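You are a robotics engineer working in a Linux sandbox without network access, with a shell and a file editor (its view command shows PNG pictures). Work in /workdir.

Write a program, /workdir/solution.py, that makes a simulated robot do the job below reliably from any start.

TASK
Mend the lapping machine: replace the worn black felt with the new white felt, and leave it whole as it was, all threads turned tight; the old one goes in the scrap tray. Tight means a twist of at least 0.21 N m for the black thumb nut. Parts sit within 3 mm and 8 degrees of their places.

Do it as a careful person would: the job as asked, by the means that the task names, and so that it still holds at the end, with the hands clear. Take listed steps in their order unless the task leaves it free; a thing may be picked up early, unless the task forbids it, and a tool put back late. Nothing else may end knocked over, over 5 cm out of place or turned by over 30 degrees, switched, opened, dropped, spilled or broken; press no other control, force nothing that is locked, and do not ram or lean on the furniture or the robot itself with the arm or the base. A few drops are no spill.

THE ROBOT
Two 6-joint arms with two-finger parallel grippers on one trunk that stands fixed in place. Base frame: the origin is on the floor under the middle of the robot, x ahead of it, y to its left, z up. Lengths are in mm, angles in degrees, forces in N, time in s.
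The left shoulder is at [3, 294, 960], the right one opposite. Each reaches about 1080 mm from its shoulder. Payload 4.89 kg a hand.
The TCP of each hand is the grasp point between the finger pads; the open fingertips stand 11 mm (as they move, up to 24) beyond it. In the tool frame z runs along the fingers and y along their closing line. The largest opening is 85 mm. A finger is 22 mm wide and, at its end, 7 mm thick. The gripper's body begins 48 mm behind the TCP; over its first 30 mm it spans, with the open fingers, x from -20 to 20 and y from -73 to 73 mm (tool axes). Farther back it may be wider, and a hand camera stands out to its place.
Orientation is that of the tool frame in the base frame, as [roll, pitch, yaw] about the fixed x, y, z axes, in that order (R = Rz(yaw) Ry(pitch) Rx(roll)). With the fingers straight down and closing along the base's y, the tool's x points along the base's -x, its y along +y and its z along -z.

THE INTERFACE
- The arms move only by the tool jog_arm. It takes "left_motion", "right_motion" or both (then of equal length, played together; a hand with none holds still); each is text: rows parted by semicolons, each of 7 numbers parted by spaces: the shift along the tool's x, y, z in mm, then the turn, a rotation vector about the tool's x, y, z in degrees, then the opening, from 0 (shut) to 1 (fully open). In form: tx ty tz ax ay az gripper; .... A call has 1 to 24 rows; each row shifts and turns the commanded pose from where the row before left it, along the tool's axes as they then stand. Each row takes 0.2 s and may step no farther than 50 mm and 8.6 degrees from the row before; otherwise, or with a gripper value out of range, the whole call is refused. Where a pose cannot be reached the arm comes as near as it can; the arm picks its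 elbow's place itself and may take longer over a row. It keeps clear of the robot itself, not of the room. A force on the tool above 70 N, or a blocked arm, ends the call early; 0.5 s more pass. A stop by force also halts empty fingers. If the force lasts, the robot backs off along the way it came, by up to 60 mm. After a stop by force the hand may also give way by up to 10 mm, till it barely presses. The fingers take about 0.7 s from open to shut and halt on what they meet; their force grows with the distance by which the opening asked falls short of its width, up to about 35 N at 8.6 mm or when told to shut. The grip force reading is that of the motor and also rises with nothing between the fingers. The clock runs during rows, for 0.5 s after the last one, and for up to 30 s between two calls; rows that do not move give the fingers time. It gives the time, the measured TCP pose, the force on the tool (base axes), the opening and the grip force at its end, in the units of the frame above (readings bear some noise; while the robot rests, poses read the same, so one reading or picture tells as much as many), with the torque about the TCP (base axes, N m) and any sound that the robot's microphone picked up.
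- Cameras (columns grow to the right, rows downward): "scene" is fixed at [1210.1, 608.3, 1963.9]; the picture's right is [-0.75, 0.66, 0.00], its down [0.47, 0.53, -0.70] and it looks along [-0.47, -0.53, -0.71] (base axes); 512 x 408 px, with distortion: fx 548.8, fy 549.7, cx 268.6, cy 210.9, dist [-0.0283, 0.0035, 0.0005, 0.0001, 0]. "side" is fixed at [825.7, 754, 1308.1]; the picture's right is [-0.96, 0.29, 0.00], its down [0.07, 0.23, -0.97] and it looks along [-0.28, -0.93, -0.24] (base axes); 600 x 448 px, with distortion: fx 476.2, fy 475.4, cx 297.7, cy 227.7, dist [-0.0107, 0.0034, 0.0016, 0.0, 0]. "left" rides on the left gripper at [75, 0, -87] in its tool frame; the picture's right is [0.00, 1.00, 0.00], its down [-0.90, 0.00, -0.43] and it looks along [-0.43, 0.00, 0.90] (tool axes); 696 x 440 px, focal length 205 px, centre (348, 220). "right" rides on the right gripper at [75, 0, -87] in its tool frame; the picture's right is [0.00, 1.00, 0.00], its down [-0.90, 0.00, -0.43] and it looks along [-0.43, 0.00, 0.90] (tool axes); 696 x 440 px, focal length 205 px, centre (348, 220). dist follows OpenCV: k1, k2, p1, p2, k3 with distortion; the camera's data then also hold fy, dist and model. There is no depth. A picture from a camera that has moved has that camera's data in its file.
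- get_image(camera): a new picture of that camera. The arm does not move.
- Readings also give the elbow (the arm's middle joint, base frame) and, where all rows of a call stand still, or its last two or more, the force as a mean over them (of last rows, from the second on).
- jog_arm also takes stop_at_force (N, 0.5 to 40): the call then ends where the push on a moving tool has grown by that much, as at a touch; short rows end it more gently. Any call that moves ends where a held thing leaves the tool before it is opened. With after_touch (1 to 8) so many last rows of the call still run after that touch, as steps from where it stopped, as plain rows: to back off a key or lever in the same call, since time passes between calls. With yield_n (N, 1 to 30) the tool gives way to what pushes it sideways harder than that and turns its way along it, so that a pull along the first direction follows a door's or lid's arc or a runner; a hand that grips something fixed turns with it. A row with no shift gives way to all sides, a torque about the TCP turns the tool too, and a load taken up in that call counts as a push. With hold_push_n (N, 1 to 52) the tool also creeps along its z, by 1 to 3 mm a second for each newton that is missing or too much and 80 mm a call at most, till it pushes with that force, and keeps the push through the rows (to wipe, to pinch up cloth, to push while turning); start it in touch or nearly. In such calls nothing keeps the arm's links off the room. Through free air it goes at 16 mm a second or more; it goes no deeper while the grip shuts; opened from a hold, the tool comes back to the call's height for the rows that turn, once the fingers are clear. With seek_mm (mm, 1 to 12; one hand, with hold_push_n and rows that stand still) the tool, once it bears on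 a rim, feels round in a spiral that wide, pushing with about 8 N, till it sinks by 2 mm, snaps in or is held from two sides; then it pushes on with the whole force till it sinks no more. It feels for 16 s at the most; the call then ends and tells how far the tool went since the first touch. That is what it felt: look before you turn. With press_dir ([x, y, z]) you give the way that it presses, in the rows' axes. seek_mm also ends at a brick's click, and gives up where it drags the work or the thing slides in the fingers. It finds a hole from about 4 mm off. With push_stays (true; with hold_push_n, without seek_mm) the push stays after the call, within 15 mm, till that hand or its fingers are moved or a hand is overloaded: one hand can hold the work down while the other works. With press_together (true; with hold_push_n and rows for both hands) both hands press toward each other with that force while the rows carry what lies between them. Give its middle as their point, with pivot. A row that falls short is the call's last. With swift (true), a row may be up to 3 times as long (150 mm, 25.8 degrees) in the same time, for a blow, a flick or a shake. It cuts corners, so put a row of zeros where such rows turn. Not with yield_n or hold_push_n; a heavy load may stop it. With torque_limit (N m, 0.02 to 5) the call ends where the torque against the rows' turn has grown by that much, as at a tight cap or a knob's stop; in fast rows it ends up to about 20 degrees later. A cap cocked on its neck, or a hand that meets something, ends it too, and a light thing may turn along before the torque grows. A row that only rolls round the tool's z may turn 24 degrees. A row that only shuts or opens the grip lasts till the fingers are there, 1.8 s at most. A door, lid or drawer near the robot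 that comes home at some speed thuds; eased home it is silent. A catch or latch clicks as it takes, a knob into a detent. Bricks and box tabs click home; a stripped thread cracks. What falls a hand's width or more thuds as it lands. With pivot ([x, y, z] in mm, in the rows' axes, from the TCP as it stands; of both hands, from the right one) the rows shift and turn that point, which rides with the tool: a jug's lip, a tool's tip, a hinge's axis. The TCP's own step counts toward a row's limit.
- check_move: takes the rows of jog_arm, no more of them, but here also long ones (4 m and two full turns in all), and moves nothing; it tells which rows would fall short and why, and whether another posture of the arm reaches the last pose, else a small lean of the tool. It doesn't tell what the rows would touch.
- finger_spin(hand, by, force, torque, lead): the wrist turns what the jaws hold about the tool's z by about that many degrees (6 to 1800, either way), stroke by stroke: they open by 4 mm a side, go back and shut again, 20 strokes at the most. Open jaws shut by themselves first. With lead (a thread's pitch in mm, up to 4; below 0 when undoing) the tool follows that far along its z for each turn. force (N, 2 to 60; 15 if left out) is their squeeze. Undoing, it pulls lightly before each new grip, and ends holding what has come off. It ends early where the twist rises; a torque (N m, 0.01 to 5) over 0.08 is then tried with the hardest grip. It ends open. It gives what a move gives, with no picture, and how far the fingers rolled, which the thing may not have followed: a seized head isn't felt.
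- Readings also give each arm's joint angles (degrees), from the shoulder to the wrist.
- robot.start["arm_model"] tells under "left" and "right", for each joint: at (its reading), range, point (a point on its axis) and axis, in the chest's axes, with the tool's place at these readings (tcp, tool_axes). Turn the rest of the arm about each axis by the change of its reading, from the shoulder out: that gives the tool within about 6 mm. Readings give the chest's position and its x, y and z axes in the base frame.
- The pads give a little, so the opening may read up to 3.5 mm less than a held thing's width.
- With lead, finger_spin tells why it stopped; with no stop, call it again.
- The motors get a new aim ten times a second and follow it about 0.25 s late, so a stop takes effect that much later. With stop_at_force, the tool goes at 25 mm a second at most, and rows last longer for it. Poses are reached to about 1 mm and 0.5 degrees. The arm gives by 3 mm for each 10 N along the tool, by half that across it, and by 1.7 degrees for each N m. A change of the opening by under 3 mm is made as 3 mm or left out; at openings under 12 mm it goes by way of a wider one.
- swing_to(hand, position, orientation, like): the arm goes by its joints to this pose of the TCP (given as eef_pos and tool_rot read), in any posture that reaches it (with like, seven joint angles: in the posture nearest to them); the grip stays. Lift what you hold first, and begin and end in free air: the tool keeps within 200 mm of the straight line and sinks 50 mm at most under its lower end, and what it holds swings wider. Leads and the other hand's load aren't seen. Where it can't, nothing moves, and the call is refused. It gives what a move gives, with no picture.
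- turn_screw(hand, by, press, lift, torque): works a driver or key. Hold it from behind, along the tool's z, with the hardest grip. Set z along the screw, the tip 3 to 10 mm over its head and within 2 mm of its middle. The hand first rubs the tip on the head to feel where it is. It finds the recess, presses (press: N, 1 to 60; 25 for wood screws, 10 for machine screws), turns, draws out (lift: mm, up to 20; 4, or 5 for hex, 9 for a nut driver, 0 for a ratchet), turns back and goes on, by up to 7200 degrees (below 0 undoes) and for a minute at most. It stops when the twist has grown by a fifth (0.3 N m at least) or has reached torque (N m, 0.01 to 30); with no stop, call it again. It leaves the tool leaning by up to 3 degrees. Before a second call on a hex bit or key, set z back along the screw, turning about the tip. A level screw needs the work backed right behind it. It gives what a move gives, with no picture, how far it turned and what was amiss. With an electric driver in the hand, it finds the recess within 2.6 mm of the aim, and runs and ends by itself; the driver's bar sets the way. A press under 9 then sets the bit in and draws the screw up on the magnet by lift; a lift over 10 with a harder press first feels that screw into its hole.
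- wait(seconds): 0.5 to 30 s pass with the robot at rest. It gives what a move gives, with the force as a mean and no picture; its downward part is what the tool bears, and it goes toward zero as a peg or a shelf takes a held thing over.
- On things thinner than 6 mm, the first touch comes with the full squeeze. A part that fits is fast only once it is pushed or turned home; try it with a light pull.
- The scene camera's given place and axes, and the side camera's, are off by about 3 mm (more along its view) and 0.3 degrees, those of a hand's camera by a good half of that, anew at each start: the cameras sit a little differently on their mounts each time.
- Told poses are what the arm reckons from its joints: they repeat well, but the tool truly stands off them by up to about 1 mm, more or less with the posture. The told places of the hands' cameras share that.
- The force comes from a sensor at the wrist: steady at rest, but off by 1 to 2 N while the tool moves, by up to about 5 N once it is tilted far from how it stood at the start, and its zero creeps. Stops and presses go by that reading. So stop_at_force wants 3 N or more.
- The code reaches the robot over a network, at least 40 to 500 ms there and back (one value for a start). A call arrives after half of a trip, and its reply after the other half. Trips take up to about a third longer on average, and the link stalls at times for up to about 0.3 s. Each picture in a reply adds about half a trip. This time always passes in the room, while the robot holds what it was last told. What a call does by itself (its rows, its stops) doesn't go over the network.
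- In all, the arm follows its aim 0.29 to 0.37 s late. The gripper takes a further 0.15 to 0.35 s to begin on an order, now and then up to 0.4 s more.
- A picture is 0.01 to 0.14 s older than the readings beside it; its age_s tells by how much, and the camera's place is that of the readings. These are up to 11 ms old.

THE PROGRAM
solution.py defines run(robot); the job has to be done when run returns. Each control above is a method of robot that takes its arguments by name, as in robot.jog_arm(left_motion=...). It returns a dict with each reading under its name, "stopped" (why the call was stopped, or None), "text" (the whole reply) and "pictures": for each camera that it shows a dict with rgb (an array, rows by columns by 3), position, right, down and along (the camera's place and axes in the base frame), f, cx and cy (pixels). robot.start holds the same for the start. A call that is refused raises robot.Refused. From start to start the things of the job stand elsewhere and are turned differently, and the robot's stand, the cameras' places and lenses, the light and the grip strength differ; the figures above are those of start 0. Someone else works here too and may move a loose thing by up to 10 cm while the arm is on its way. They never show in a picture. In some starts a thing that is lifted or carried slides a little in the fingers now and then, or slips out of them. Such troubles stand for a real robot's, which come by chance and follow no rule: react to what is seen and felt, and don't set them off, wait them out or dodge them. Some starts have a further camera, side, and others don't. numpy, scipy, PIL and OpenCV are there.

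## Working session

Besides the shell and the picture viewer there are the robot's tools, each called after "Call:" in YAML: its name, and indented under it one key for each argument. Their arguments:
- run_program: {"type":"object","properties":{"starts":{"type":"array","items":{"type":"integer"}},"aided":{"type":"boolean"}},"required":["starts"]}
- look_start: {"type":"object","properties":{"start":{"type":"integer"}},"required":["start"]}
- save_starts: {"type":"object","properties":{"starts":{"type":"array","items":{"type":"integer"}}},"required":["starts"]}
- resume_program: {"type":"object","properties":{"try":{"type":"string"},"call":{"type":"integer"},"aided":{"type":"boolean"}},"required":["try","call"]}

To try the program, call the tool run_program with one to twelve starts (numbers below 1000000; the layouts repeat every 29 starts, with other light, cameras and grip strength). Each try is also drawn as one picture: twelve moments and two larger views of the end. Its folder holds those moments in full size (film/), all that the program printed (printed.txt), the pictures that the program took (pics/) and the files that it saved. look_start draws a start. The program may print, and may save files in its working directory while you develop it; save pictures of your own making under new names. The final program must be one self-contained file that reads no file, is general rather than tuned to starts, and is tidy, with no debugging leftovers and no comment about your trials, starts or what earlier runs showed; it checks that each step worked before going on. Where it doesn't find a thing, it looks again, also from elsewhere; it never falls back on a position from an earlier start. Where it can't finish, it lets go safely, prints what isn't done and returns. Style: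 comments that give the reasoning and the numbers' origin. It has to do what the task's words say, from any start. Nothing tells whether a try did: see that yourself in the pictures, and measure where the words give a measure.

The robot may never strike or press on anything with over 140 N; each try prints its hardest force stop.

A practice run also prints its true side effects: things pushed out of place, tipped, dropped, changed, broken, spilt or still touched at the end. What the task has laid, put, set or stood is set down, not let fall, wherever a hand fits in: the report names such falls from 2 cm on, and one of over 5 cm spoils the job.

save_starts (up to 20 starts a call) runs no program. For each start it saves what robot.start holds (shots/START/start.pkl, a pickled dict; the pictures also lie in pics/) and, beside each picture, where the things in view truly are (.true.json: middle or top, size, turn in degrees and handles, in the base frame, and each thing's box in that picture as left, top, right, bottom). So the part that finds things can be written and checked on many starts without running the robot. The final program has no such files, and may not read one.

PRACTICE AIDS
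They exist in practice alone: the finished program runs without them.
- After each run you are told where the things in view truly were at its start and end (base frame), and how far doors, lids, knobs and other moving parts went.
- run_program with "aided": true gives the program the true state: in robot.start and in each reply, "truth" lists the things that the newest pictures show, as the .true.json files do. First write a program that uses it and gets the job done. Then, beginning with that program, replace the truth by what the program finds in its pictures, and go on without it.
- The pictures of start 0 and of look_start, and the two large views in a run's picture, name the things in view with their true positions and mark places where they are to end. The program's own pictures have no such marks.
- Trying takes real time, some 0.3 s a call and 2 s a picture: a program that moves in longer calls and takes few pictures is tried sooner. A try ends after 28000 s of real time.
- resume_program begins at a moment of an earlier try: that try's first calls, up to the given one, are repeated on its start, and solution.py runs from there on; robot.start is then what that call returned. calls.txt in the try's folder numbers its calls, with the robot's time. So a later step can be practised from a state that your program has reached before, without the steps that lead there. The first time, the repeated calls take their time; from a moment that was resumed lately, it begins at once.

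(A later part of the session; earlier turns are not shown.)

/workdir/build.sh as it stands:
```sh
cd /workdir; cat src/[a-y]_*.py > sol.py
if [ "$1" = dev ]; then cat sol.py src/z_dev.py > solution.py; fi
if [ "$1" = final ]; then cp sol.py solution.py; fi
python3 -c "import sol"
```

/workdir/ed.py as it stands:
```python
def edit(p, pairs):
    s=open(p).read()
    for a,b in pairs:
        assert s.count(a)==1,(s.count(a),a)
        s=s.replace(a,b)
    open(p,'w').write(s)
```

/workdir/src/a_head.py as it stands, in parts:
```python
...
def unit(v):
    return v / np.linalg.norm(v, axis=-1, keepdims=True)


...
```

```bash
cd /workdir && sed -n 261,510p src/e_job.py
```

```text
        elif part is OLD_FELT:
            tilt = max(TILTS[part], key=lambda tilt: self.bench.scrapping(grip_offset(part, tilt), tilt)[1])
        self.hand.opening, offset = open_for(part), grip_offset(part, tilt)
        self.go_over_spindle(offset, tilt)
        self.grip(part, self.spindle_pose(offset, tilt, self.nut_height if part is NUT else part.seat))
        if part is NUT:
            self.centre_on_nut()
            self.unscrew()
        self.lift_off(part)
        if part is NUT:  # unscrewing has left the wrist at the end of its range
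            self.hand.roll(-STROKE / 2)

    def lift_off(self, part):
        """Draw the held part up over the spindle's tip. The cap lets go at about 10 N."""
        if self.hand.lift_load(OVER_TIP, 5, 14) > 1:
            raise Trouble(f"the {part.name} sticks on the spindle")
        self.mounted.remove(part)
        del self.bench.places[part]

    # ---- the nut

    def grip_nut(self, turn):
        """Take a new grip on the nut, with the wrist turned by so much from the middle of its range.

        Returns the force that comes from shutting the fingers.
        """
        hand = self.hand
        hand.release()
        pose = self.spindle_pose(grip_offset(NUT, 0), 0, self.nut_height, turn)
        hand.roll(pose[3] - hand.pose[3])
        hand.move(pose)
        free = hand.read("ft_force")
        hand.shut_on(NUT, 0)
        return hand.read("ft_force") - free

    def centre_on_nut(self):
        """Feel where the spindle is: jaws that shut off centre are pushed sideways."""
        for turn in (30, -60, -150):
            push = self.grip_nut(turn)
            line = self.hand.axes[1, :2]
            # The arm gives by 0.15 mm for each newton across the tool.
            off = (self.hand.read("eef_pos")[:2] - self.bench.spindle + 0.15 * push[:2]) @ line
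            self.move_machine(self.bench.spindle + 0.7 * off * line)

    def nut_is_free(self):
        """Try the nut with a light pull: 2 mm against the thread come to about 5 N."""
        hand, pose = self.hand, self.hand.pose
        before = hand.read("ft_force")[2]
        hand.jog([raised(pose, 2), raised(pose, 2)])
        free = before - hand.read("ft_force")[2] < 2.5 and hand.read("eef_pos")[2] > pose[2] + 0.8
        hand.jog([pose])
        return free

    def unscrew(self):
        for _ in range(14):
            self.grip_nut(-STROKE / 2)
            if not self.hand.roll(STROKE, LEAD):
                raise Trouble("the nut would not turn")
            self.nut_height = min(self.nut_height + LEAD, THREAD_START)
            if self.nut_height + LEAD > THREAD_START and self.nut_is_free():
                self.nut_height = THREAD_START
                return
        raise Trouble("the nut does not come off")

    def screw_down(self):
        """Run the nut down until it bears, then tighten it in small steps by the torque at rest."""
        hand = self.hand
        for stroke in range(12):
            self.grip_nut(STROKE / 2)
            before = hand.pose[3]
            # The first stroke presses a little, so that the thread catches.
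            turns_on = hand.roll(-STROKE, -LEAD - (stroke == 0), torque_limit=0.1)
            self.nut_height = max(self.nut_height - PITCH * (before - hand.pose[3]) / 360, NUT.seat)
            if not turns_on:
                break
        else:
            raise Trouble("the nut turns without coming home")
        if self.nut_height > NUT.seat + 1.5:
            raise Trouble("the nut binds before it is home")
        self.grip_nut(60)
        slack = hand.read("moment")[2]
        for _ in range(50):
            hand.roll(-3.0)
            if hand.read("moment")[2] - slack > TIGHT:
                return
        raise Trouble("the nut does not get tight")

    # ---- leaving parts

    def set_down(self, part, pose):
        """Lower the held part until it bears, let go, draw back and look whether it lies there."""
        hand = self.hand
        place = pose[:3] + hand.load.offset @ tool_axes(pose)
        hand.lower_load(place[2])
        if not -SLIDE_UP < hand.load_height - place[2] < SLIDE_DOWN:
            raise Trouble(f"the {part.name} did not come to rest where it should")
        self.bench.places[part] = place
        hand.release()
        hand.move(raised(pose, HOVER))
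        seen, score = find_round(hand.look(), part, place, 12)
        if score < LIKELY:
            raise Trouble(f"the {part.name} is not where it was laid")
        self.bench.places[part] = seen

    def let_go(self):
        """Leave the load, if there is one, on whatever is right below it."""
        hand = self.hand
        if hand.load:
            hand.lower_load(TABLE)
            hand.release()
            self.back_off()

    def park(self, part):
        if part not in self.spots:
            self.plan_parking(part)
        pose = self.spots.pop(part)
        self.travel(raised(pose, HOVER))
        self.set_down(part, pose)

    def scrap(self, part):
        hand, bench = self.hand, self.bench
        for _ in range(4):
            pose, merit = bench.scrapping(hand.load.offset, hand.load.tilt)
            if merit == -np.inf:
                raise Trouble("the scrap tray stands where the hand cannot get into it")
            self.travel(raised(pose, HOVER))
            tray, yaw, score = find_tray(hand.look())
            if score < 0.75 * TRAY_SEEN:  # the load hides some of it
                raise Trouble("the scrap tray is not where it was")
            if np.linalg.norm(tray - bench.tray) < 9:
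                return self.set_down(part, pose)
            bench.tray, bench.tray_yaw = tray, yaw
        raise Trouble("the scrap tray does not stay in its place")

    def slide_on(self, part):
        """Bring the held part from over the tip down to its seat. Returns whether it is there."""
        hand = self.hand
        on_tip = hand.lift_load(SPINDLE_TOP - 4, 3, 4) > 0
        if part is CAP:
            hand.seek(20)
            return "snap" in hand.reply["text"]
        seat = THREAD_START if part is NUT else part.seat
        for attempt in range(3):
            if on_tip or attempt:  # the bore may also catch on the thread
                hand.seek(8)
            hand.lower_load(seat)
            if hand.load_height < seat + SLIDE_DOWN:
                return hand.load_height > seat - SLIDE_UP
        return False

    def fit(self, part):
        """Put the held part on the spindle and bring it home."""
        hand = self.hand
        self.go_over_spindle(hand.load.offset, hand.load.tilt)
        self.mounted.add(part)
        self.bench.places[part] = self.bench.on_spindle(part)
        if not self.slide_on(part):
            self.lift_off(part)
            self.park(part)  # perhaps it sits askew in the fingers; now it can be gripped afresh
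            raise Trouble(f"the {part.name} did not go onto the spindle")
        if part is NUT:
            self.screw_down()
        self.back_off()

    # ---- the whole

    def bring(self, part, put):
        """Take the part from wherever it is and put it; after a mishap, look round and try again."""
        hand, bench, mishap = self.hand, self.bench, False
        for _ in range(7):
            try:
                if mishap:
                    self.recover(part)
                    mishap = False
                    if put == self.scrap and not hand.load and bench.in_tray(bench.places[part][:2]):
                        return
                if not hand.load:
                    (self.take_off if part in self.mounted else self.pick)(part)
                if put == self.park or hand.load.tilt in TILTS[part]:
                    return put(part)
                self.park(part)  # where it can be taken at its own tilt
            except Trouble as trouble:
                print(f"{trouble}; looking again")
                mishap = True
        raise Trouble(f"all attempts with the {part.name} have failed")

    def recover(self, part):
        """Get clear and find out how things stand. A part that is not in hand may be anywhere."""
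        hand, bench = self.hand, self.bench
        self.back_off()
        if hand.load:  # something may have been put in its way; the survey shows what is still bare
            bench.bare &= np.linalg.norm(MAP_XY - hand.pose[:2], axis=-1) > 50
            return self.survey(None, about=hand.pose[:2])
        hand.opening = 85.0  # the camera sees more between wide fingers
        self.mounted.discard(part)
        if part in bench.places:
            self.misses.append((part, bench.places[part]))
        self.survey(part, about=hand.pose[:2])
        if part in TUMBLERS and part not in self.mounted:
            self.stand_up(part)

    def do_steps(self):
        while self.steps:
            self.bring(*self.steps[0])
            del self.steps[0]

    def scrap_is_in_tray(self):
        for pose in self.lookouts(self.bench.tray):
            self.travel(pose)
            view = self.hand.look()
            tray, _, score = find_tray(view)
            middle = at(tray if score > TRAY_SEEN else self.bench.tray, TRAY_FLOOR)
            if find_round(view, OLD_FELT, middle, 30)[1] > LIKELY:
                return True
        return False

    def work(self):
        Hand(self.robot, "left").move(np.array([400, 480, 1280, 0, 0]))  # out of the right arm's way
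        self.survey(NEW_FELT, views=self.find_machine())
        self.do_steps()
        if not self.scrap_is_in_tray():  # it has lain loose while the stack was built up
            self.steps.append((OLD_FELT, self.scrap))
            self.do_steps()

    def leave(self):
        """Lay down what the hand still holds, and take the hand away from the work."""
        hand = self.hand
        self.back_off()
        try:
            if hand.load:
                self.park(hand.load.part)
        finally:
            self.let_go()
        self.travel(self.lookouts()[0])


def run(robot):
    job = Job(robot)
    try:
        job.work()
    except (Trouble, robot.Refused) as trouble:
        left = ", ".join(f"{put.__name__} the {part.name}" for part, put in job.steps)
        print(f"Stopped: {trouble}. Still to do: {left}.")
    try:
        if job.bench:
            job.leave()
    except (Trouble, robot.Refused) as trouble:
        print(f"The hand is not clear: {trouble}.")
```

```bash
cd /workdir && python3 - <<'EOF'
from ed import edit
edit('src/a_head.py',[("    return v / np.linalg.norm(v, axis=-1, keepdims=True)\n","    return v / np.maximum(np.linalg.norm(v, axis=-1, keepdims=True), 1e-12)\n")])
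EOF
sh build.sh final && cp solution.py final_v4.py && rm -rf src_v4 && cp -r src src_v4 && wc -l solution.py && awk 'length>110' solution.py | wc -l && (python3 -m pyflakes solution.py 2>&1 | head) ; grep -n -i -E "start [0-9]|trial|try [0-9]|debug|truth|open\(" solution.py
```

```text
1440 solution.py
0
python3.13: No module named pyflakes
298:        trials = place + lattice(span(half, step), span(half, step)) @ ways
299:        score = edge_score(view, part, trials, axis)
300:        place = trials[score.argmax()]
788:            trials = corners + spread * random.normal(size=(60, 2, 5)) * [1, 1, 0.7, 0.4, 0 if load else 0.1]
789:            trials[0] = corners
790:            trials[..., 2] = np.maximum(trials[..., 2], ends[:, 2].min())
791:            trials[..., 4] = np.clip(trials[..., 4], min(*ends[:, 4], 0), max(*ends[:, 4], 30))
792:            cost, room, slack = rate(trials)
794:            corners = trials[best]
```

Call:
run_program:
  starts: [200,201,202,203,204,205,206,207,208,209,210,211]
  aided: false

```text
start 200: the program ran to its end; ended at 668 s after 309 calls; force stops 0; side effects: none; picture: runs/033_start200/film.png
truly, at the start (base frame, mm): lapping machine middle [767.0, -128.0, 1022.0], turned -84.0 degrees; white felt middle [757.0, -12.0, 947.0], turned -113.0 degrees; brass spacer middle [767.0, -128.0, 1044.0], turned -84.0 degrees; yellow cotton mop middle [767.0, -128.0, 1059.0], turned -84.0 degrees; clamp flange middle [767.0, -128.0, 1071.0], turned -84.0 degrees; black thumb nut middle [767.0, -128.0, 1083.0], turned -84.0 degrees; red spindle cap middle [767.0, -128.0, 1104.0], turned -84.0 degrees; worn black felt middle [767.0, -128.0, 1029.0], turned -84.0 degrees; scrap tray top [723.0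, 118.0, 944.0], turned -99.0 degrees
truly, at the end (base frame, mm): lapping machine middle [767.0, -128.0, 1022.0], turned -84.0 degrees; white felt middle [767.0, -127.0, 1029.0], turned -62.0 degrees; brass spacer middle [767.0, -127.0, 1044.0], turned -84.0 degrees; yellow cotton mop middle [767.0, -127.0, 1059.0], turned -86.0 degrees; clamp flange middle [767.0, -127.0, 1071.0], turned -86.0 degrees; black thumb nut middle [767.0, -128.0, 1083.0], turned 171.0 degrees; red spindle cap middle [767.0, -128.0, 1104.0], turned -90.0 degrees; worn black felt middle [722.0, 120.0, 951.0], turned -61.0 degrees; scrap tray top [723.0, 118.0, 944.0], turned -99.0 degrees; scrap tray middle [723.0, 118.0, 952.0], turned -99.0 degrees; bench scale tare button middle [884.0, -40.0, 959.0], slid to -0.0 (shut 0.0, open 2.0); ink pad middle [935.0, 163.0, 948.0], turned -90.0 degrees; bench scale middle [970.0, 15.0, 949.0], turned -90.0 degrees; tan leather gift tag middle [875.0, 265.0, 941.0], turned -90.0 degrees; polishing cloth middle [958.0, -197.0, 941.0], its own corners [[858.0, -93.0, 941.0], [852.0, -291.0, 941.0], [1051.0, -297.0, 941.0], [1057.0, -100.0, 941.0]], 100% lying open; pink leather gift tag middle [927.0, 265.0, 941.0], turned -90.0 degrees
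truly, parts that move: bench scale tare button slides from 0 (shut) to 2 (open) mm: -0 at the start, -0 to -0 on the way, -0 at the end

start 201: the program ran to its end; ended at 660 s after 322 calls; force stops 0; side effects: none; picture: runs/033_start201/film.png
truly, at the start (base frame, mm): lapping machine middle [775.0, -97.0, 1022.0], turned -108.0 degrees; white felt middle [796.0, 12.0, 947.0], turned -111.0 degrees; brass spacer middle [775.0, -97.0, 1044.0], turned -108.0 degrees; yellow cotton mop middle [775.0, -97.0, 1059.0], turned -108.0 degrees; clamp flange middle [775.0, -97.0, 1071.0], turned -108.0 degrees; black thumb nut middle [775.0, -97.0, 1083.0], turned -108.0 degrees; red spindle cap middle [775.0, -97.0, 1104.0], turned -108.0 degrees; worn black felt middle [775.0, -97.0, 1029.0], turned -108.0 degrees; scrap tray top [698.0, 182.0, 944.0], turned -94.0 degrees
truly, at the end (base frame, mm): lapping machine middle [775.0, -97.0, 1022.0], turned -108.0 degrees; white felt middle [776.0, -97.0, 1029.0], turned -31.0 degrees; brass spacer middle [775.0, -97.0, 1044.0], turned -110.0 degrees; yellow cotton mop middle [775.0, -97.0, 1059.0], turned -102.0 degrees; clamp flange middle [775.0, -97.0, 1071.0], turned -107.0 degrees; black thumb nut middle [775.0, -97.0, 1083.0], turned 140.0 degrees; red spindle cap middle [775.0, -97.0, 1104.0], turned -110.0 degrees; worn black felt middle [700.0, 183.0, 951.0], turned -83.0 degrees; scrap tray top [698.0, 182.0, 944.0], turned -94.0 degrees; scrap tray middle [698.0, 182.0, 952.0], turned -94.0 degrees; bench scale tare button middle [934.0, 10.0, 959.0], slid to -0.0 (shut 0.0, open 2.0); ink pad middle [985.0, 213.0, 948.0], turned -90.0 degrees; bench scale middle [1020.0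, 65.0, 949.0], turned -90.0 degrees; tan leather gift tag middle [925.0, 315.0, 941.0], turned -90.0 degrees; polishing cloth middle [1007.0, -147.0, 941.0], its own corners [[908.0, -44.0, 941.0], [902.0, -241.0, 941.0], [1101.0, -247.0, 941.0], [1107.0, -50.0, 941.0]], 100% lying open; pink leather gift tag middle [977.0, 315.0, 941.0], turned -90.0 degrees
truly, parts that move: bench scale tare button slides from 0 (shut) to 2 (open) mm: -0 at the start, -0 to -0 on the way, -0 at the end
the black thumb nut is not where it was; looking again

start 202: the program ran to its end; ended at 592 s after 313 calls; force stops 0; side effects: none; picture: runs/033_start202/film.png
truly, at the start (base frame, mm): lapping machine middle [764.0, -139.0, 1022.0], turned -97.0 degrees; white felt middle [707.0, -37.0, 947.0], turned -72.0 degrees; brass spacer middle [764.0, -139.0, 1044.0], turned -97.0 degrees; yellow cotton mop middle [764.0, -139.0, 1059.0], turned -97.0 degrees; clamp flange middle [764.0, -139.0, 1071.0], turned -97.0 degrees; black thumb nut middle [764.0, -139.0, 1083.0], turned -97.0 degrees; red spindle cap middle [764.0, -139.0, 1104.0], turned -97.0 degrees; worn black felt middle [764.0, -139.0, 1029.0], turned -97.0 degrees; scrap tray top [753.0, 177.0, 944.0], turned -115.0 degrees
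truly, at the end (base frame, mm): lapping machine middle [764.0, -139.0, 1022.0], turned -97.0 degrees; white felt middle [764.0, -139.0, 1029.0], turned -27.0 degrees; brass spacer middle [764.0, -139.0, 1044.0], turned -97.0 degrees; yellow cotton mop middle [764.0, -139.0, 1059.0], turned -97.0 degrees; clamp flange middle [763.0, -139.0, 1071.0], turned -97.0 degrees; black thumb nut middle [764.0, -139.0, 1083.0], turned 161.0 degrees; red spindle cap middle [764.0, -139.0, 1104.0], turned -98.0 degrees; worn black felt middle [755.0, 180.0, 951.0], turned -86.0 degrees; scrap tray top [753.0, 177.0, 944.0], turned -115.0 degrees; bench scale tare button middle [884.0, 10.0, 959.0], slid to -0.0 (shut 0.0, open 2.0); scrap tray middle [753.0, 177.0, 952.0], turned -115.0 degrees; bench scale middle [970.0, 65.0, 949.0], turned -90.0 degrees; polishing cloth middle [957.0, -147.0, 941.0], its own corners [[858.0, -44.0, 941.0], [852.0, -241.0, 941.0], [1051.0, -247.0, 941.0], [1057.0, -50.0, 941.0]], 100% lying open; ink pad middle [935.0, 213.0, 948.0], turned -90.0 degrees; tan leather gift tag middle [875.0, 315.0, 941.0], turned -90.0 degrees; pink leather gift tag middle [927.0, 315.0, 941.0], turned -90.0 degrees
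truly, parts that move: bench scale tare button slides from 0 (shut) to 2 (open) mm: -0 at the start, -0 to -0 on the way, -0 at the end

start 203: the program ran to its end; ended at 663 s after 306 calls; force stops 0; side effects: none; picture: runs/033_start203/film.png
truly, at the start (base frame, mm): lapping machine middle [814.0, -178.0, 1022.0], turned -123.0 degrees; white felt middle [804.0, -47.0, 947.0], turned -108.0 degrees; brass spacer middle [814.0, -178.0, 1044.0], turned -123.0 degrees; yellow cotton mop middle [814.0, -178.0, 1059.0], turned -123.0 degrees; clamp flange middle [814.0, -178.0, 1071.0], turned -123.0 degrees; black thumb nut middle [814.0, -178.0, 1083.0], turned -123.0 degrees; red spindle cap middle [814.0, -178.0, 1104.0], turned -123.0 degrees; worn black felt middle [814.0, -178.0, 1029.0], turned -123.0 degrees; scrap tray top [810.0, 144.0, 944.0], turned -114.0 degrees
truly, at the end (base frame, mm): lapping machine middle [814.0, -178.0, 1022.0], turned -123.0 degrees; white felt middle [815.0, -178.0, 1029.0], turned -54.0 degrees; brass spacer middle [815.0, -178.0, 1044.0], turned -124.0 degrees; yellow cotton mop middle [814.0, -178.0, 1059.0], turned -114.0 degrees; clamp flange middle [814.0, -178.0, 1071.0], turned -116.0 degrees; black thumb nut middle [814.0, -178.0, 1083.0], turned 135.0 degrees; red spindle cap middle [814.0, -178.0, 1104.0], turned -124.0 degrees; worn black felt middle [811.0, 144.0, 951.0], turned -112.0 degrees; scrap tray top [810.0, 144.0, 944.0], turned -114.0 degrees; scrap tray middle [810.0, 144.0, 952.0], turned -114.0 degrees; bench scale tare button middle [984.0, -40.0, 959.0], slid to -0.0 (shut 0.0, open 2.0); bench scale middle [1070.0, 15.0, 949.0], turned -90.0 degrees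; ink pad middle [1035.0, 163.0, 948.0], turned -90.0 degrees; polishing cloth middle [1058.0, -197.0, 941.0], its own corners [[958.0, -93.0, 941.0], [952.0, -291.0, 941.0], [1151.0, -297.0, 941.0], [1157.0, -100.0, 941.0]], 100% lying open; tan leather gift tag middle [975.0, 265.0, 941.0], turned -90.0 degrees
truly, parts that move: bench scale tare button slides from 0 (shut) to 2 (open) mm: -0 at the start, -0 to -0 on the way, -0 at the end; top drawer slides from 0 (shut) to 475 (open) mm: 0 at the start, 0 to 0 on the way, 0 at the end

start 204: the program ran to its end; ended at 588 s after 309 calls; force stops 0; side effects: none; picture: runs/033_start204/film.png
truly, at the start (base frame, mm): lapping machine middle [700.0, -189.0, 1022.0], turned -120.0 degrees; white felt middle [693.0, -40.0, 947.0], turned -99.0 degrees; brass spacer middle [700.0, -189.0, 1044.0], turned -120.0 degrees; yellow cotton mop middle [700.0, -189.0, 1059.0], turned -120.0 degrees; clamp flange middle [700.0, -189.0, 1071.0], turned -120.0 degrees; black thumb nut middle [700.0, -189.0, 1083.0], turned -120.0 degrees; red spindle cap middle [700.0, -189.0, 1104.0], turned -120.0 degrees; worn black felt middle [700.0, -189.0, 1029.0], turned -120.0 degrees; scrap tray top [655.0, 132.0, 944.0], turned -80.0 degrees; scrap tray middle [655.0, 132.0, 952.0], turned -80.0 degrees
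truly, at the end (base frame, mm): lapping machine middle [700.0, -189.0, 1022.0], turned -120.0 degrees; white felt middle [700.0, -189.0, 1029.0], turned -67.0 degrees; brass spacer middle [700.0, -189.0, 1044.0], turned -116.0 degrees; yellow cotton mop middle [700.0, -189.0, 1059.0], turned -119.0 degrees; clamp flange middle [699.0, -189.0, 1071.0], turned -116.0 degrees; black thumb nut middle [700.0, -189.0, 1083.0], turned 140.0 degrees; red spindle cap middle [700.0, -189.0, 1104.0], turned -118.0 degrees; worn black felt middle [657.0, 132.0, 951.0], turned -75.0 degrees; scrap tray top [655.0, 132.0, 944.0], turned -80.0 degrees; bench scale tare button middle [834.0, -40.0, 959.0], slid to -0.0 (shut 0.0, open 2.0); scrap tray middle [655.0, 132.0, 952.0], turned -80.0 degrees; bench scale middle [920.0, 15.0, 949.0], turned -90.0 degrees; polishing cloth middle [908.0, -197.0, 941.0], its own corners [[808.0, -93.0, 941.0], [802.0, -291.0, 941.0], [1001.0, -297.0, 941.0], [1007.0, -100.0, 941.0]], 100% lying open; ink pad middle [885.0, 163.0, 948.0], turned -90.0 degrees; tan leather gift tag middle [825.0, 265.0, 941.0], turned -90.0 degrees
truly, parts that move: bench scale tare button slides from 0 (shut) to 2 (open) mm: -0 at the start, -0 to -0 on the way, -0 at the end

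start 205: the program ran to its end; ended at 614 s after 311 calls; force stops 0; side effects: none; picture: runs/033_start205/film.png
truly, at the start (base frame, mm): lapping machine middle [665.0, -58.0, 1022.0], turned -107.0 degrees; white felt middle [685.0, 72.0, 947.0], turned -98.0 degrees; brass spacer middle [665.0, -58.0, 1044.0], turned -107.0 degrees; yellow cotton mop middle [665.0, -58.0, 1059.0], turned -107.0 degrees; clamp flange middle [665.0, -58.0, 1071.0], turned -107.0 degrees; black thumb nut middle [665.0, -58.0, 1083.0], turned -107.0 degrees; red spindle cap middle [665.0, -58.0, 1104.0], turned -107.0 degrees; worn black felt middle [665.0, -58.0, 1029.0], turned -107.0 degrees; scrap tray top [725.0, 196.0, 944.0], turned -84.0 degrees
truly, at the end (base frame, mm): lapping machine middle [666.0, -59.0, 1022.0], turned -108.0 degrees; white felt middle [666.0, -59.0, 1029.0], turned -33.0 degrees; brass spacer middle [665.0, -59.0, 1044.0], turned -110.0 degrees; yellow cotton mop middle [665.0, -59.0, 1059.0], turned -107.0 degrees; clamp flange middle [665.0, -59.0, 1071.0], turned -105.0 degrees; black thumb nut middle [666.0, -59.0, 1083.0], turned 152.0 degrees; red spindle cap middle [666.0, -59.0, 1104.0], turned -112.0 degrees; worn black felt middle [728.0, 198.0, 951.0], turned -123.0 degrees; scrap tray top [725.0, 196.0, 944.0], turned -84.0 degrees; scrap tray middle [725.0, 196.0, 952.0], turned -84.0 degrees; bench scale tare button middle [834.0, 60.0, 959.0], slid to -0.0 (shut 0.0, open 2.0); bench scale middle [920.0, 115.0, 949.0], turned -90.0 degrees; ink pad middle [885.0, 263.0, 948.0], turned -90.0 degrees; polishing cloth middle [908.0, -97.0, 941.0], its own corners [[808.0, 6.0, 941.0], [802.0, -191.0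, 941.0], [1001.0, -197.0, 941.0], [1007.0, 0.0, 941.0]], 100% lying open; tan leather gift tag middle [825.0, 365.0, 941.0], turned -90.0 degrees
truly, parts that move: bench scale tare button slides from 0 (shut) to 2 (open) mm: -0 at the start, -0 to -0 on the way, -0 at the end

start 206: the program ran to its end; ended at 626 s after 306 calls; force stops 0; side effects: none; picture: runs/033_start206/film.png
truly, at the start (base frame, mm): lapping machine middle [832.0, -235.0, 1022.0], turned -72.0 degrees; white felt middle [806.0, -46.0, 947.0], turned -83.0 degrees; brass spacer middle [832.0, -235.0, 1044.0], turned -72.0 degrees; yellow cotton mop middle [832.0, -235.0, 1059.0], turned -72.0 degrees; clamp flange middle [832.0, -235.0, 1071.0], turned -72.0 degrees; black thumb nut middle [832.0, -235.0, 1083.0], turned -72.0 degrees; red spindle cap middle [832.0, -235.0, 1104.0], turned -72.0 degrees; worn black felt middle [832.0, -235.0, 1029.0], turned -72.0 degrees; scrap tray top [760.0, 87.0, 944.0], turned -92.0 degrees
truly, at the end (base frame, mm): lapping machine middle [832.0, -235.0, 1022.0], turned -72.0 degrees; white felt middle [832.0, -234.0, 1029.0], turned -97.0 degrees; brass spacer middle [831.0, -235.0, 1044.0], turned -72.0 degrees; yellow cotton mop middle [831.0, -234.0, 1059.0], turned -75.0 degrees; clamp flange middle [831.0, -234.0, 1071.0], turned -72.0 degrees; black thumb nut middle [832.0, -235.0, 1083.0], turned -174.0 degrees; red spindle cap middle [832.0, -235.0, 1104.0], turned -76.0 degrees; worn black felt middle [759.0, 87.0, 951.0], turned -29.0 degrees; scrap tray top [760.0, 87.0, 944.0], turned -92.0 degrees; scrap tray middle [760.0, 87.0, 952.0], turned -92.0 degrees; bench scale tare button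 middle [984.0, -40.0, 959.0], slid to -0.0 (shut 0.0, open 2.0); bench scale middle [1070.0, 15.0, 949.0], turned -90.0 degrees; polishing cloth middle [1058.0, -197.0, 941.0], its own corners [[958.0, -93.0, 941.0], [952.0, -291.0, 941.0], [1151.0, -297.0, 941.0], [1157.0, -100.0, 941.0]], 100% lying open; ink pad middle [1035.0, 163.0, 948.0], turned -90.0 degrees
truly, parts that move: bench scale tare button slides from 0 (shut) to 2 (open) mm: -0 at the start, -0 to -0 on the way, -0 at the end

start 207: the program ran to its end; ended at 685 s after 312 calls; force stops 0; side effects: none; picture: runs/033_start207/film.png
truly, at the start (base frame, mm): lapping machine middle [715.0, -191.0, 1022.0], turned -95.0 degrees; white felt middle [745.0, 10.0, 947.0], turned -90.0 degrees; brass spacer middle [715.0, -191.0, 1044.0], turned -95.0 degrees; yellow cotton mop middle [715.0, -191.0, 1059.0], turned -95.0 degrees; clamp flange middle [715.0, -191.0, 1071.0], turned -95.0 degrees; black thumb nut middle [715.0, -191.0, 1083.0], turned -95.0 degrees; red spindle cap middle [715.0, -191.0, 1104.0], turned -95.0 degrees; worn black felt middle [715.0, -191.0, 1029.0], turned -95.0 degrees; scrap tray top [747.0, 147.0, 944.0], turned -164.0 degrees
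truly, at the end (base frame, mm): lapping machine middle [715.0, -191.0, 1022.0], turned -95.0 degrees; white felt middle [715.0, -191.0, 1029.0], turned -105.0 degrees; brass spacer middle [715.0, -192.0, 1044.0], turned -89.0 degrees; yellow cotton mop middle [715.0, -191.0, 1059.0], turned -94.0 degrees; clamp flange middle [715.0, -192.0, 1071.0], turned -94.0 degrees; black thumb nut middle [715.0, -191.0, 1083.0], turned 164.0 degrees; red spindle cap middle [715.0, -191.0, 1104.0], turned -94.0 degrees; worn black felt middle [748.0, 146.0, 951.0], turned -42.0 degrees; scrap tray top [747.0, 147.0, 944.0], turned -164.0 degrees; scrap tray middle [747.0, 147.0, 952.0], turned -164.0 degrees; bench scale tare button middle [934.0, 10.0, 959.0], slid to -0.0 (shut 0.0, open 2.0); polishing cloth middle [1007.0, -147.0, 941.0], its own corners [[908.0, -44.0, 941.0], [902.0, -241.0, 941.0], [1101.0, -247.0, 941.0], [1107.0, -50.0, 941.0]], 100% lying open; bench scale middle [1020.0, 65.0, 949.0], turned -90.0 degrees
truly, parts that move: bench scale tare button slides from 0 (shut) to 2 (open) mm: -0 at the start, -0 to -0 on the way, -0 at the end

start 208: the program ran to its end; ended at 602 s after 308 calls; force stops 0; side effects: none; picture: runs/033_start208/film.png
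truly, at the start (base frame, mm): lapping machine middle [786.0, -173.0, 1022.0], turned -118.0 degrees; white felt middle [759.0, 14.0, 947.0], turned -99.0 degrees; brass spacer middle [786.0, -173.0, 1044.0], turned -118.0 degrees; yellow cotton mop middle [786.0, -173.0, 1059.0], turned -118.0 degrees; clamp flange middle [786.0, -173.0, 1071.0], turned -118.0 degrees; black thumb nut middle [786.0, -173.0, 1083.0], turned -118.0 degrees; red spindle cap middle [786.0, -173.0, 1104.0], turned -118.0 degrees; worn black felt middle [786.0, -173.0, 1029.0], turned -118.0 degrees; scrap tray top [806.0, 140.0, 944.0], turned -114.0 degrees
truly, at the end (base frame, mm): lapping machine middle [786.0, -173.0, 1022.0], turned -118.0 degrees; white felt middle [787.0, -173.0, 1029.0], turned -107.0 degrees; brass spacer middle [786.0, -173.0, 1044.0], turned -114.0 degrees; yellow cotton mop middle [786.0, -173.0, 1059.0], turned -118.0 degrees; clamp flange middle [786.0, -173.0, 1071.0], turned -117.0 degrees; black thumb nut middle [786.0, -173.0, 1083.0], turned 136.0 degrees; red spindle cap middle [786.0, -173.0, 1104.0], turned -77.0 degrees; worn black felt middle [807.0, 139.0, 951.0], turned -108.0 degrees; scrap tray top [806.0, 140.0, 944.0], turned -114.0 degrees; scrap tray middle [806.0, 140.0, 952.0], turned -114.0 degrees; bench scale tare button middle [984.0, 10.0, 959.0], slid to -0.0 (shut 0.0, open 2.0); bench scale middle [1070.0, 65.0, 949.0], turned -90.0 degrees; polishing cloth middle [1057.0, -147.0, 941.0], its own corners [[958.0, -44.0, 941.0], [952.0, -241.0, 941.0], [1151.0, -247.0, 941.0], [1157.0, -50.0, 941.0]], 100% lying open; ink pad middle [1035.0, 213.0, 948.0], turned -90.0 degrees
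truly, parts that move: bench scale tare button slides from 0 (shut) to 2 (open) mm: -0 at the start, -0 to -0 on the way, -0 at the end

start 209: the program ran to its end; ended at 645 s after 324 calls; force stops 0; side effects: none; picture: runs/033_start209/film.png
truly, at the start (base frame, mm): lapping machine middle [812.0, -168.0, 1022.0], turned -65.0 degrees; white felt middle [724.0, 9.0, 947.0], turned -81.0 degrees; brass spacer middle [812.0, -168.0, 1044.0], turned -65.0 degrees; yellow cotton mop middle [812.0, -168.0, 1059.0], turned -65.0 degrees; clamp flange middle [812.0, -168.0, 1071.0], turned -65.0 degrees; black thumb nut middle [812.0, -168.0, 1083.0], turned -65.0 degrees; red spindle cap middle [812.0, -168.0, 1104.0], turned -65.0 degrees; worn black felt middle [812.0, -168.0, 1029.0], turned -65.0 degrees; scrap tray top [749.0, 157.0, 944.0], turned -84.0 degrees
truly, at the end (base frame, mm): lapping machine middle [811.0, -168.0, 1022.0], turned -65.0 degrees; white felt middle [811.0, -168.0, 1029.0], turned -95.0 degrees; brass spacer middle [812.0, -169.0, 1044.0], turned -69.0 degrees; yellow cotton mop middle [812.0, -169.0, 1059.0], turned -59.0 degrees; clamp flange middle [812.0, -169.0, 1071.0], turned -65.0 degrees; black thumb nut middle [811.0, -168.0, 1083.0], turned -163.0 degrees; red spindle cap middle [811.0, -168.0, 1104.0], turned -66.0 degrees; worn black felt middle [753.0, 158.0, 951.0], turned -22.0 degrees; scrap tray top [749.0, 157.0, 944.0], turned -84.0 degrees; scrap tray middle [749.0, 157.0, 952.0], turned -84.0 degrees; bench scale tare button middle [934.0, 10.0, 959.0], slid to -0.0 (shut 0.0, open 2.0); bench scale middle [1020.0, 65.0, 949.0], turned -90.0 degrees; polishing cloth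 middle [1007.0, -147.0, 941.0], its own corners [[908.0, -44.0, 941.0], [902.0, -241.0, 941.0], [1101.0, -247.0, 941.0], [1107.0, -50.0, 941.0]], 100% lying open; ink pad middle [985.0, 213.0, 948.0], turned -90.0 degrees; tan leather gift tag middle [925.0, 315.0, 941.0], turned -90.0 degrees
truly, parts that move: bench scale tare button slides from 0 (shut) to 2 (open) mm: -0 at the start, -0 to -0 on the way, -0 at the end
the brass spacer is not where it was; looking again

start 210: the program ran to its end; ended at 620 s after 311 calls; force stops 0; side effects: none; picture: runs/033_start210/film.png
truly, at the start (base frame, mm): lapping machine middle [635.0, -202.0, 1022.0], turned -100.0 degrees; white felt middle [656.0, 7.0, 947.0], turned -92.0 degrees; brass spacer middle [635.0, -202.0, 1044.0], turned -100.0 degrees; yellow cotton mop middle [635.0, -202.0, 1059.0], turned -100.0 degrees; clamp flange middle [635.0, -202.0, 1071.0], turned -100.0 degrees; black thumb nut middle [635.0, -202.0, 1083.0], turned -100.0 degrees; red spindle cap middle [635.0, -202.0, 1104.0], turned -100.0 degrees; worn black felt middle [635.0, -202.0, 1029.0], turned -100.0 degrees; scrap tray top [713.0, 134.0, 944.0], turned 89.0 degrees
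truly, at the end (base frame, mm): lapping machine middle [635.0, -202.0, 1022.0], turned -100.0 degrees; white felt middle [635.0, -202.0, 1029.0], turned -109.0 degrees; brass spacer middle [635.0, -201.0, 1044.0], turned -96.0 degrees; yellow cotton mop middle [635.0, -202.0, 1059.0], turned -100.0 degrees; clamp flange middle [635.0, -201.0, 1071.0], turned -96.0 degrees; black thumb nut middle [635.0, -202.0, 1083.0], turned 153.0 degrees; red spindle cap middle [635.0, -202.0, 1104.0], turned -101.0 degrees; worn black felt middle [713.0, 132.0, 951.0], turned -62.0 degrees; scrap tray top [714.0, 134.0, 944.0], turned 89.0 degrees; scrap tray middle [714.0, 134.0, 952.0], turned 89.0 degrees; bench scale tare button middle [834.0, 10.0, 959.0], slid to -0.0 (shut 0.0, open 2.0); polishing cloth middle [908.0, -147.0, 941.0], its own corners [[808.0, -43.0, 941.0], [802.0, -241.0, 941.0], [1001.0, -247.0, 941.0], [1007.0, -50.0, 941.0]], 100% lying open; bench scale middle [920.0, 65.0, 949.0], turned -90.0 degrees
truly, parts that move: bench scale tare button slides from 0 (shut) to 2 (open) mm: -0 at the start, -0 to -0 on the way, -0 at the end

start 211: the program ran to its end; ended at 571 s after 307 calls; force stops 0; side effects: none; picture: runs/033_start211/film.png
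truly, at the start (base frame, mm): lapping machine middle [739.0, -131.0, 1022.0], turned -90.0 degrees; white felt middle [676.0, -2.0, 947.0], turned -73.0 degrees; brass spacer middle [739.0, -131.0, 1044.0], turned -90.0 degrees; yellow cotton mop middle [739.0, -131.0, 1059.0], turned -90.0 degrees; clamp flange middle [739.0, -131.0, 1071.0], turned -90.0 degrees; black thumb nut middle [739.0, -131.0, 1083.0], turned -90.0 degrees; red spindle cap middle [739.0, -131.0, 1104.0], turned -90.0 degrees; worn black felt middle [739.0, -131.0, 1029.0], turned -90.0 degrees; scrap tray top [692.0, 172.0, 944.0], turned -71.0 degrees
truly, at the end (base frame, mm): lapping machine middle [739.0, -131.0, 1022.0], turned -90.0 degrees; white felt middle [739.0, -130.0, 1029.0], turned -44.0 degrees; brass spacer middle [739.0, -130.0, 1044.0], turned -90.0 degrees; yellow cotton mop middle [739.0, -130.0, 1059.0], turned -90.0 degrees; clamp flange middle [739.0, -130.0, 1071.0], turned -91.0 degrees; black thumb nut middle [739.0, -131.0, 1083.0], turned 164.0 degrees; red spindle cap middle [739.0, -131.0, 1104.0], turned -90.0 degrees; worn black felt middle [692.0, 169.0, 951.0], turned -39.0 degrees; scrap tray top [692.0, 172.0, 944.0], turned -71.0 degrees; scrap tray middle [692.0, 172.0, 952.0], turned -71.0 degrees; bench scale middle [920.0, 65.0, 949.0], turned -90.0 degrees; polishing cloth middle [907.0, -147.0, 941.0], its own corners [[808.0, -44.0, 941.0], [802.0, -241.0, 941.0], [1001.0, -247.0, 941.0], [1007.0, -50.0, 941.0]], 100% lying open; ink pad middle [885.0, 213.0, 948.0], turned -90.0 degrees; tan leather gift tag middle [825.0, 315.0, 941.0], turned -90.0 degrees; pink leather gift tag middle [877.0, 315.0, 941.0], turned -90.0 degrees
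truly, parts that move: bench scale tare button slides from 0 (shut) to 2 (open) mm: -0 at the start, -0 to -0 on the way, -0 at the end
```

View /workdir/runs/033_start208/film.png

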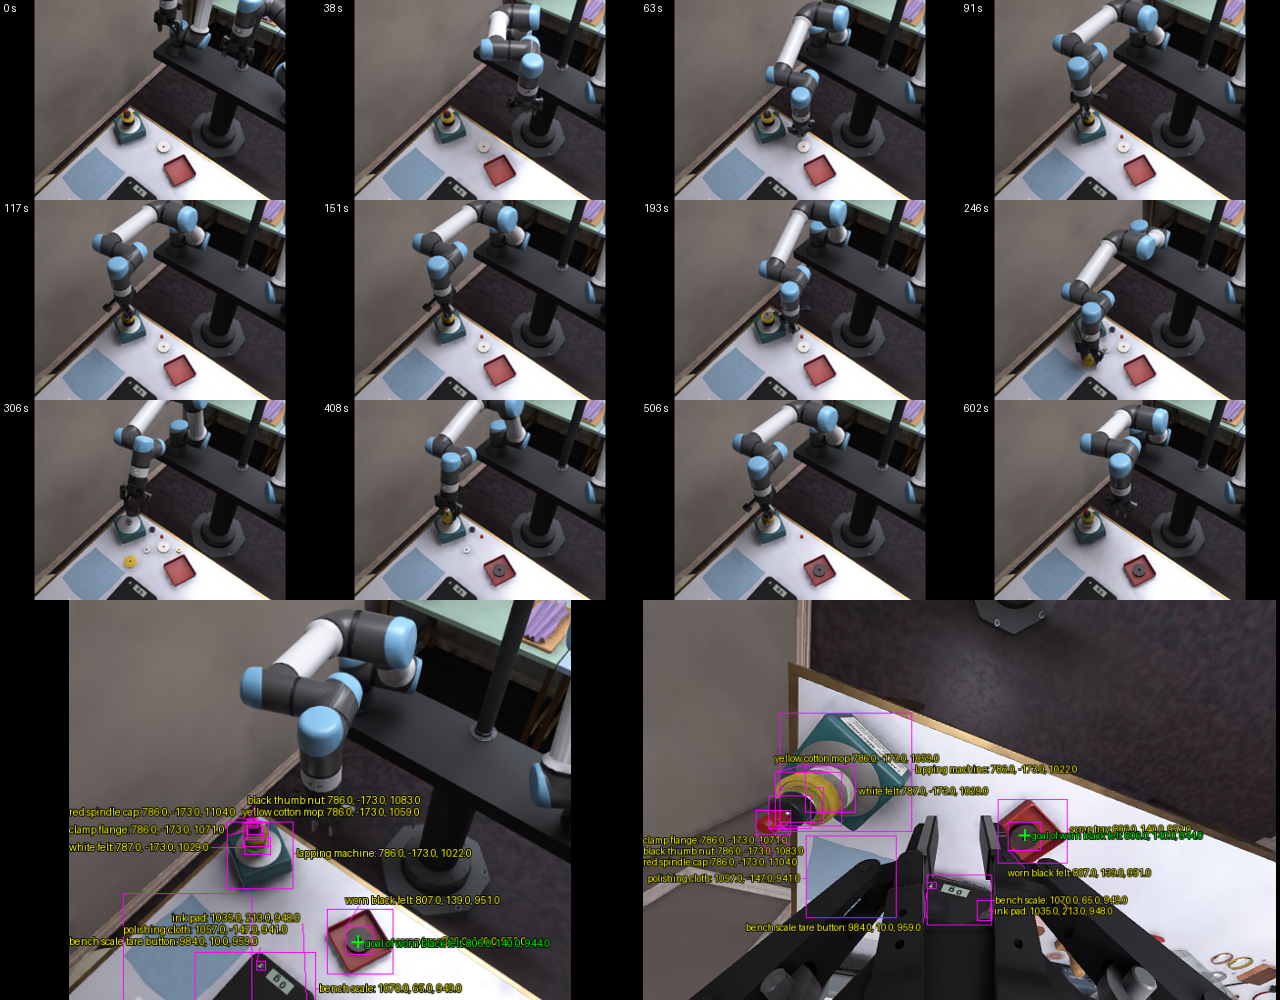

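```bash
cd /workdir && ls runs/033_start208 && sed -n '225,300p' runs/033_start208/calls.txt | cut -c1-220; cat runs/033_*/printed.txt
```

```text
calls.txt
film
film.png
pics
printed.txt
solution.py
225 445.5 s jog_arm
226 447.3 s jog_arm
227 449.1 s jog_arm
228 449.2 s get_image
229 451.9 s jog_arm
230 454.0 s jog_arm
231 455.4 s jog_arm
232 457.9 s jog_arm
233 459.6 s jog_arm
234 461.1 s jog_arm
235 461.2 s get_image
236 463.8 s jog_arm
237 464.8 s jog_arm
238 467.2 s jog_arm
239 468.8 s jog_arm
240 471.0 s jog_arm
241 471.9 s jog_arm
242 473.4 s jog_arm
243 476.9 s jog_arm
244 478.8 s jog_arm
245 482.4 s jog_arm
246 483.4 s jog_arm
247 485.0 s jog_arm
248 489.0 s jog_arm
249 490.4 s jog_arm
250 494.0 s jog_arm
251 495.0 s jog_arm
252 496.6 s jog_arm
253 500.6 s jog_arm
254 502.2 s jog_arm
255 505.8 s jog_arm
256 506.8 s jog_arm
257 508.4 s jog_arm
258 512.0 s jog_arm
259 513.6 s jog_arm
260 517.2 s jog_arm
261 518.2 s jog_arm
262 519.8 s jog_arm
263 524.2 s jog_arm
264 525.6 s jog_arm
265 529.2 s jog_arm
266 530.2 s jog_arm
267 532.3 s jog_arm
268 535.9 s jog_arm
269 537.3 s jog_arm
270 540.9 s jog_arm
271 541.9 s jog_arm
272 543.5 s jog_arm
273 547.8 s jog_arm
274 549.2 s jog_arm
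275 551.2 s jog_arm
276 552.2 s jog_arm
277 553.9 s jog_arm
278 554.9 s jog_arm
279 555.9 s jog_arm
280 556.9 s jog_arm
281 557.9 s jog_arm
282 558.9 s jog_arm
283 559.9 s jog_arm
284 560.9 s jog_arm
285 561.9 s jog_arm
286 562.9 s jog_arm
287 564.3 s jog_arm
288 567.1 s jog_arm
289 569.5 s jog_arm
290 571.1 s jog_arm
291 572.7 s jog_arm
292 572.9 s get_image
293 575.6 s jog_arm
294 577.2 s jog_arm
295 578.6 s jog_arm
296 581.1 s jog_arm
297 583.1 s jog_arm
298 584.5 s jog_arm
299 584.6 s get_image
300 587.2 s jog_arm
the black thumb nut is not where it was; looking again
the brass spacer is not where it was; looking again
```

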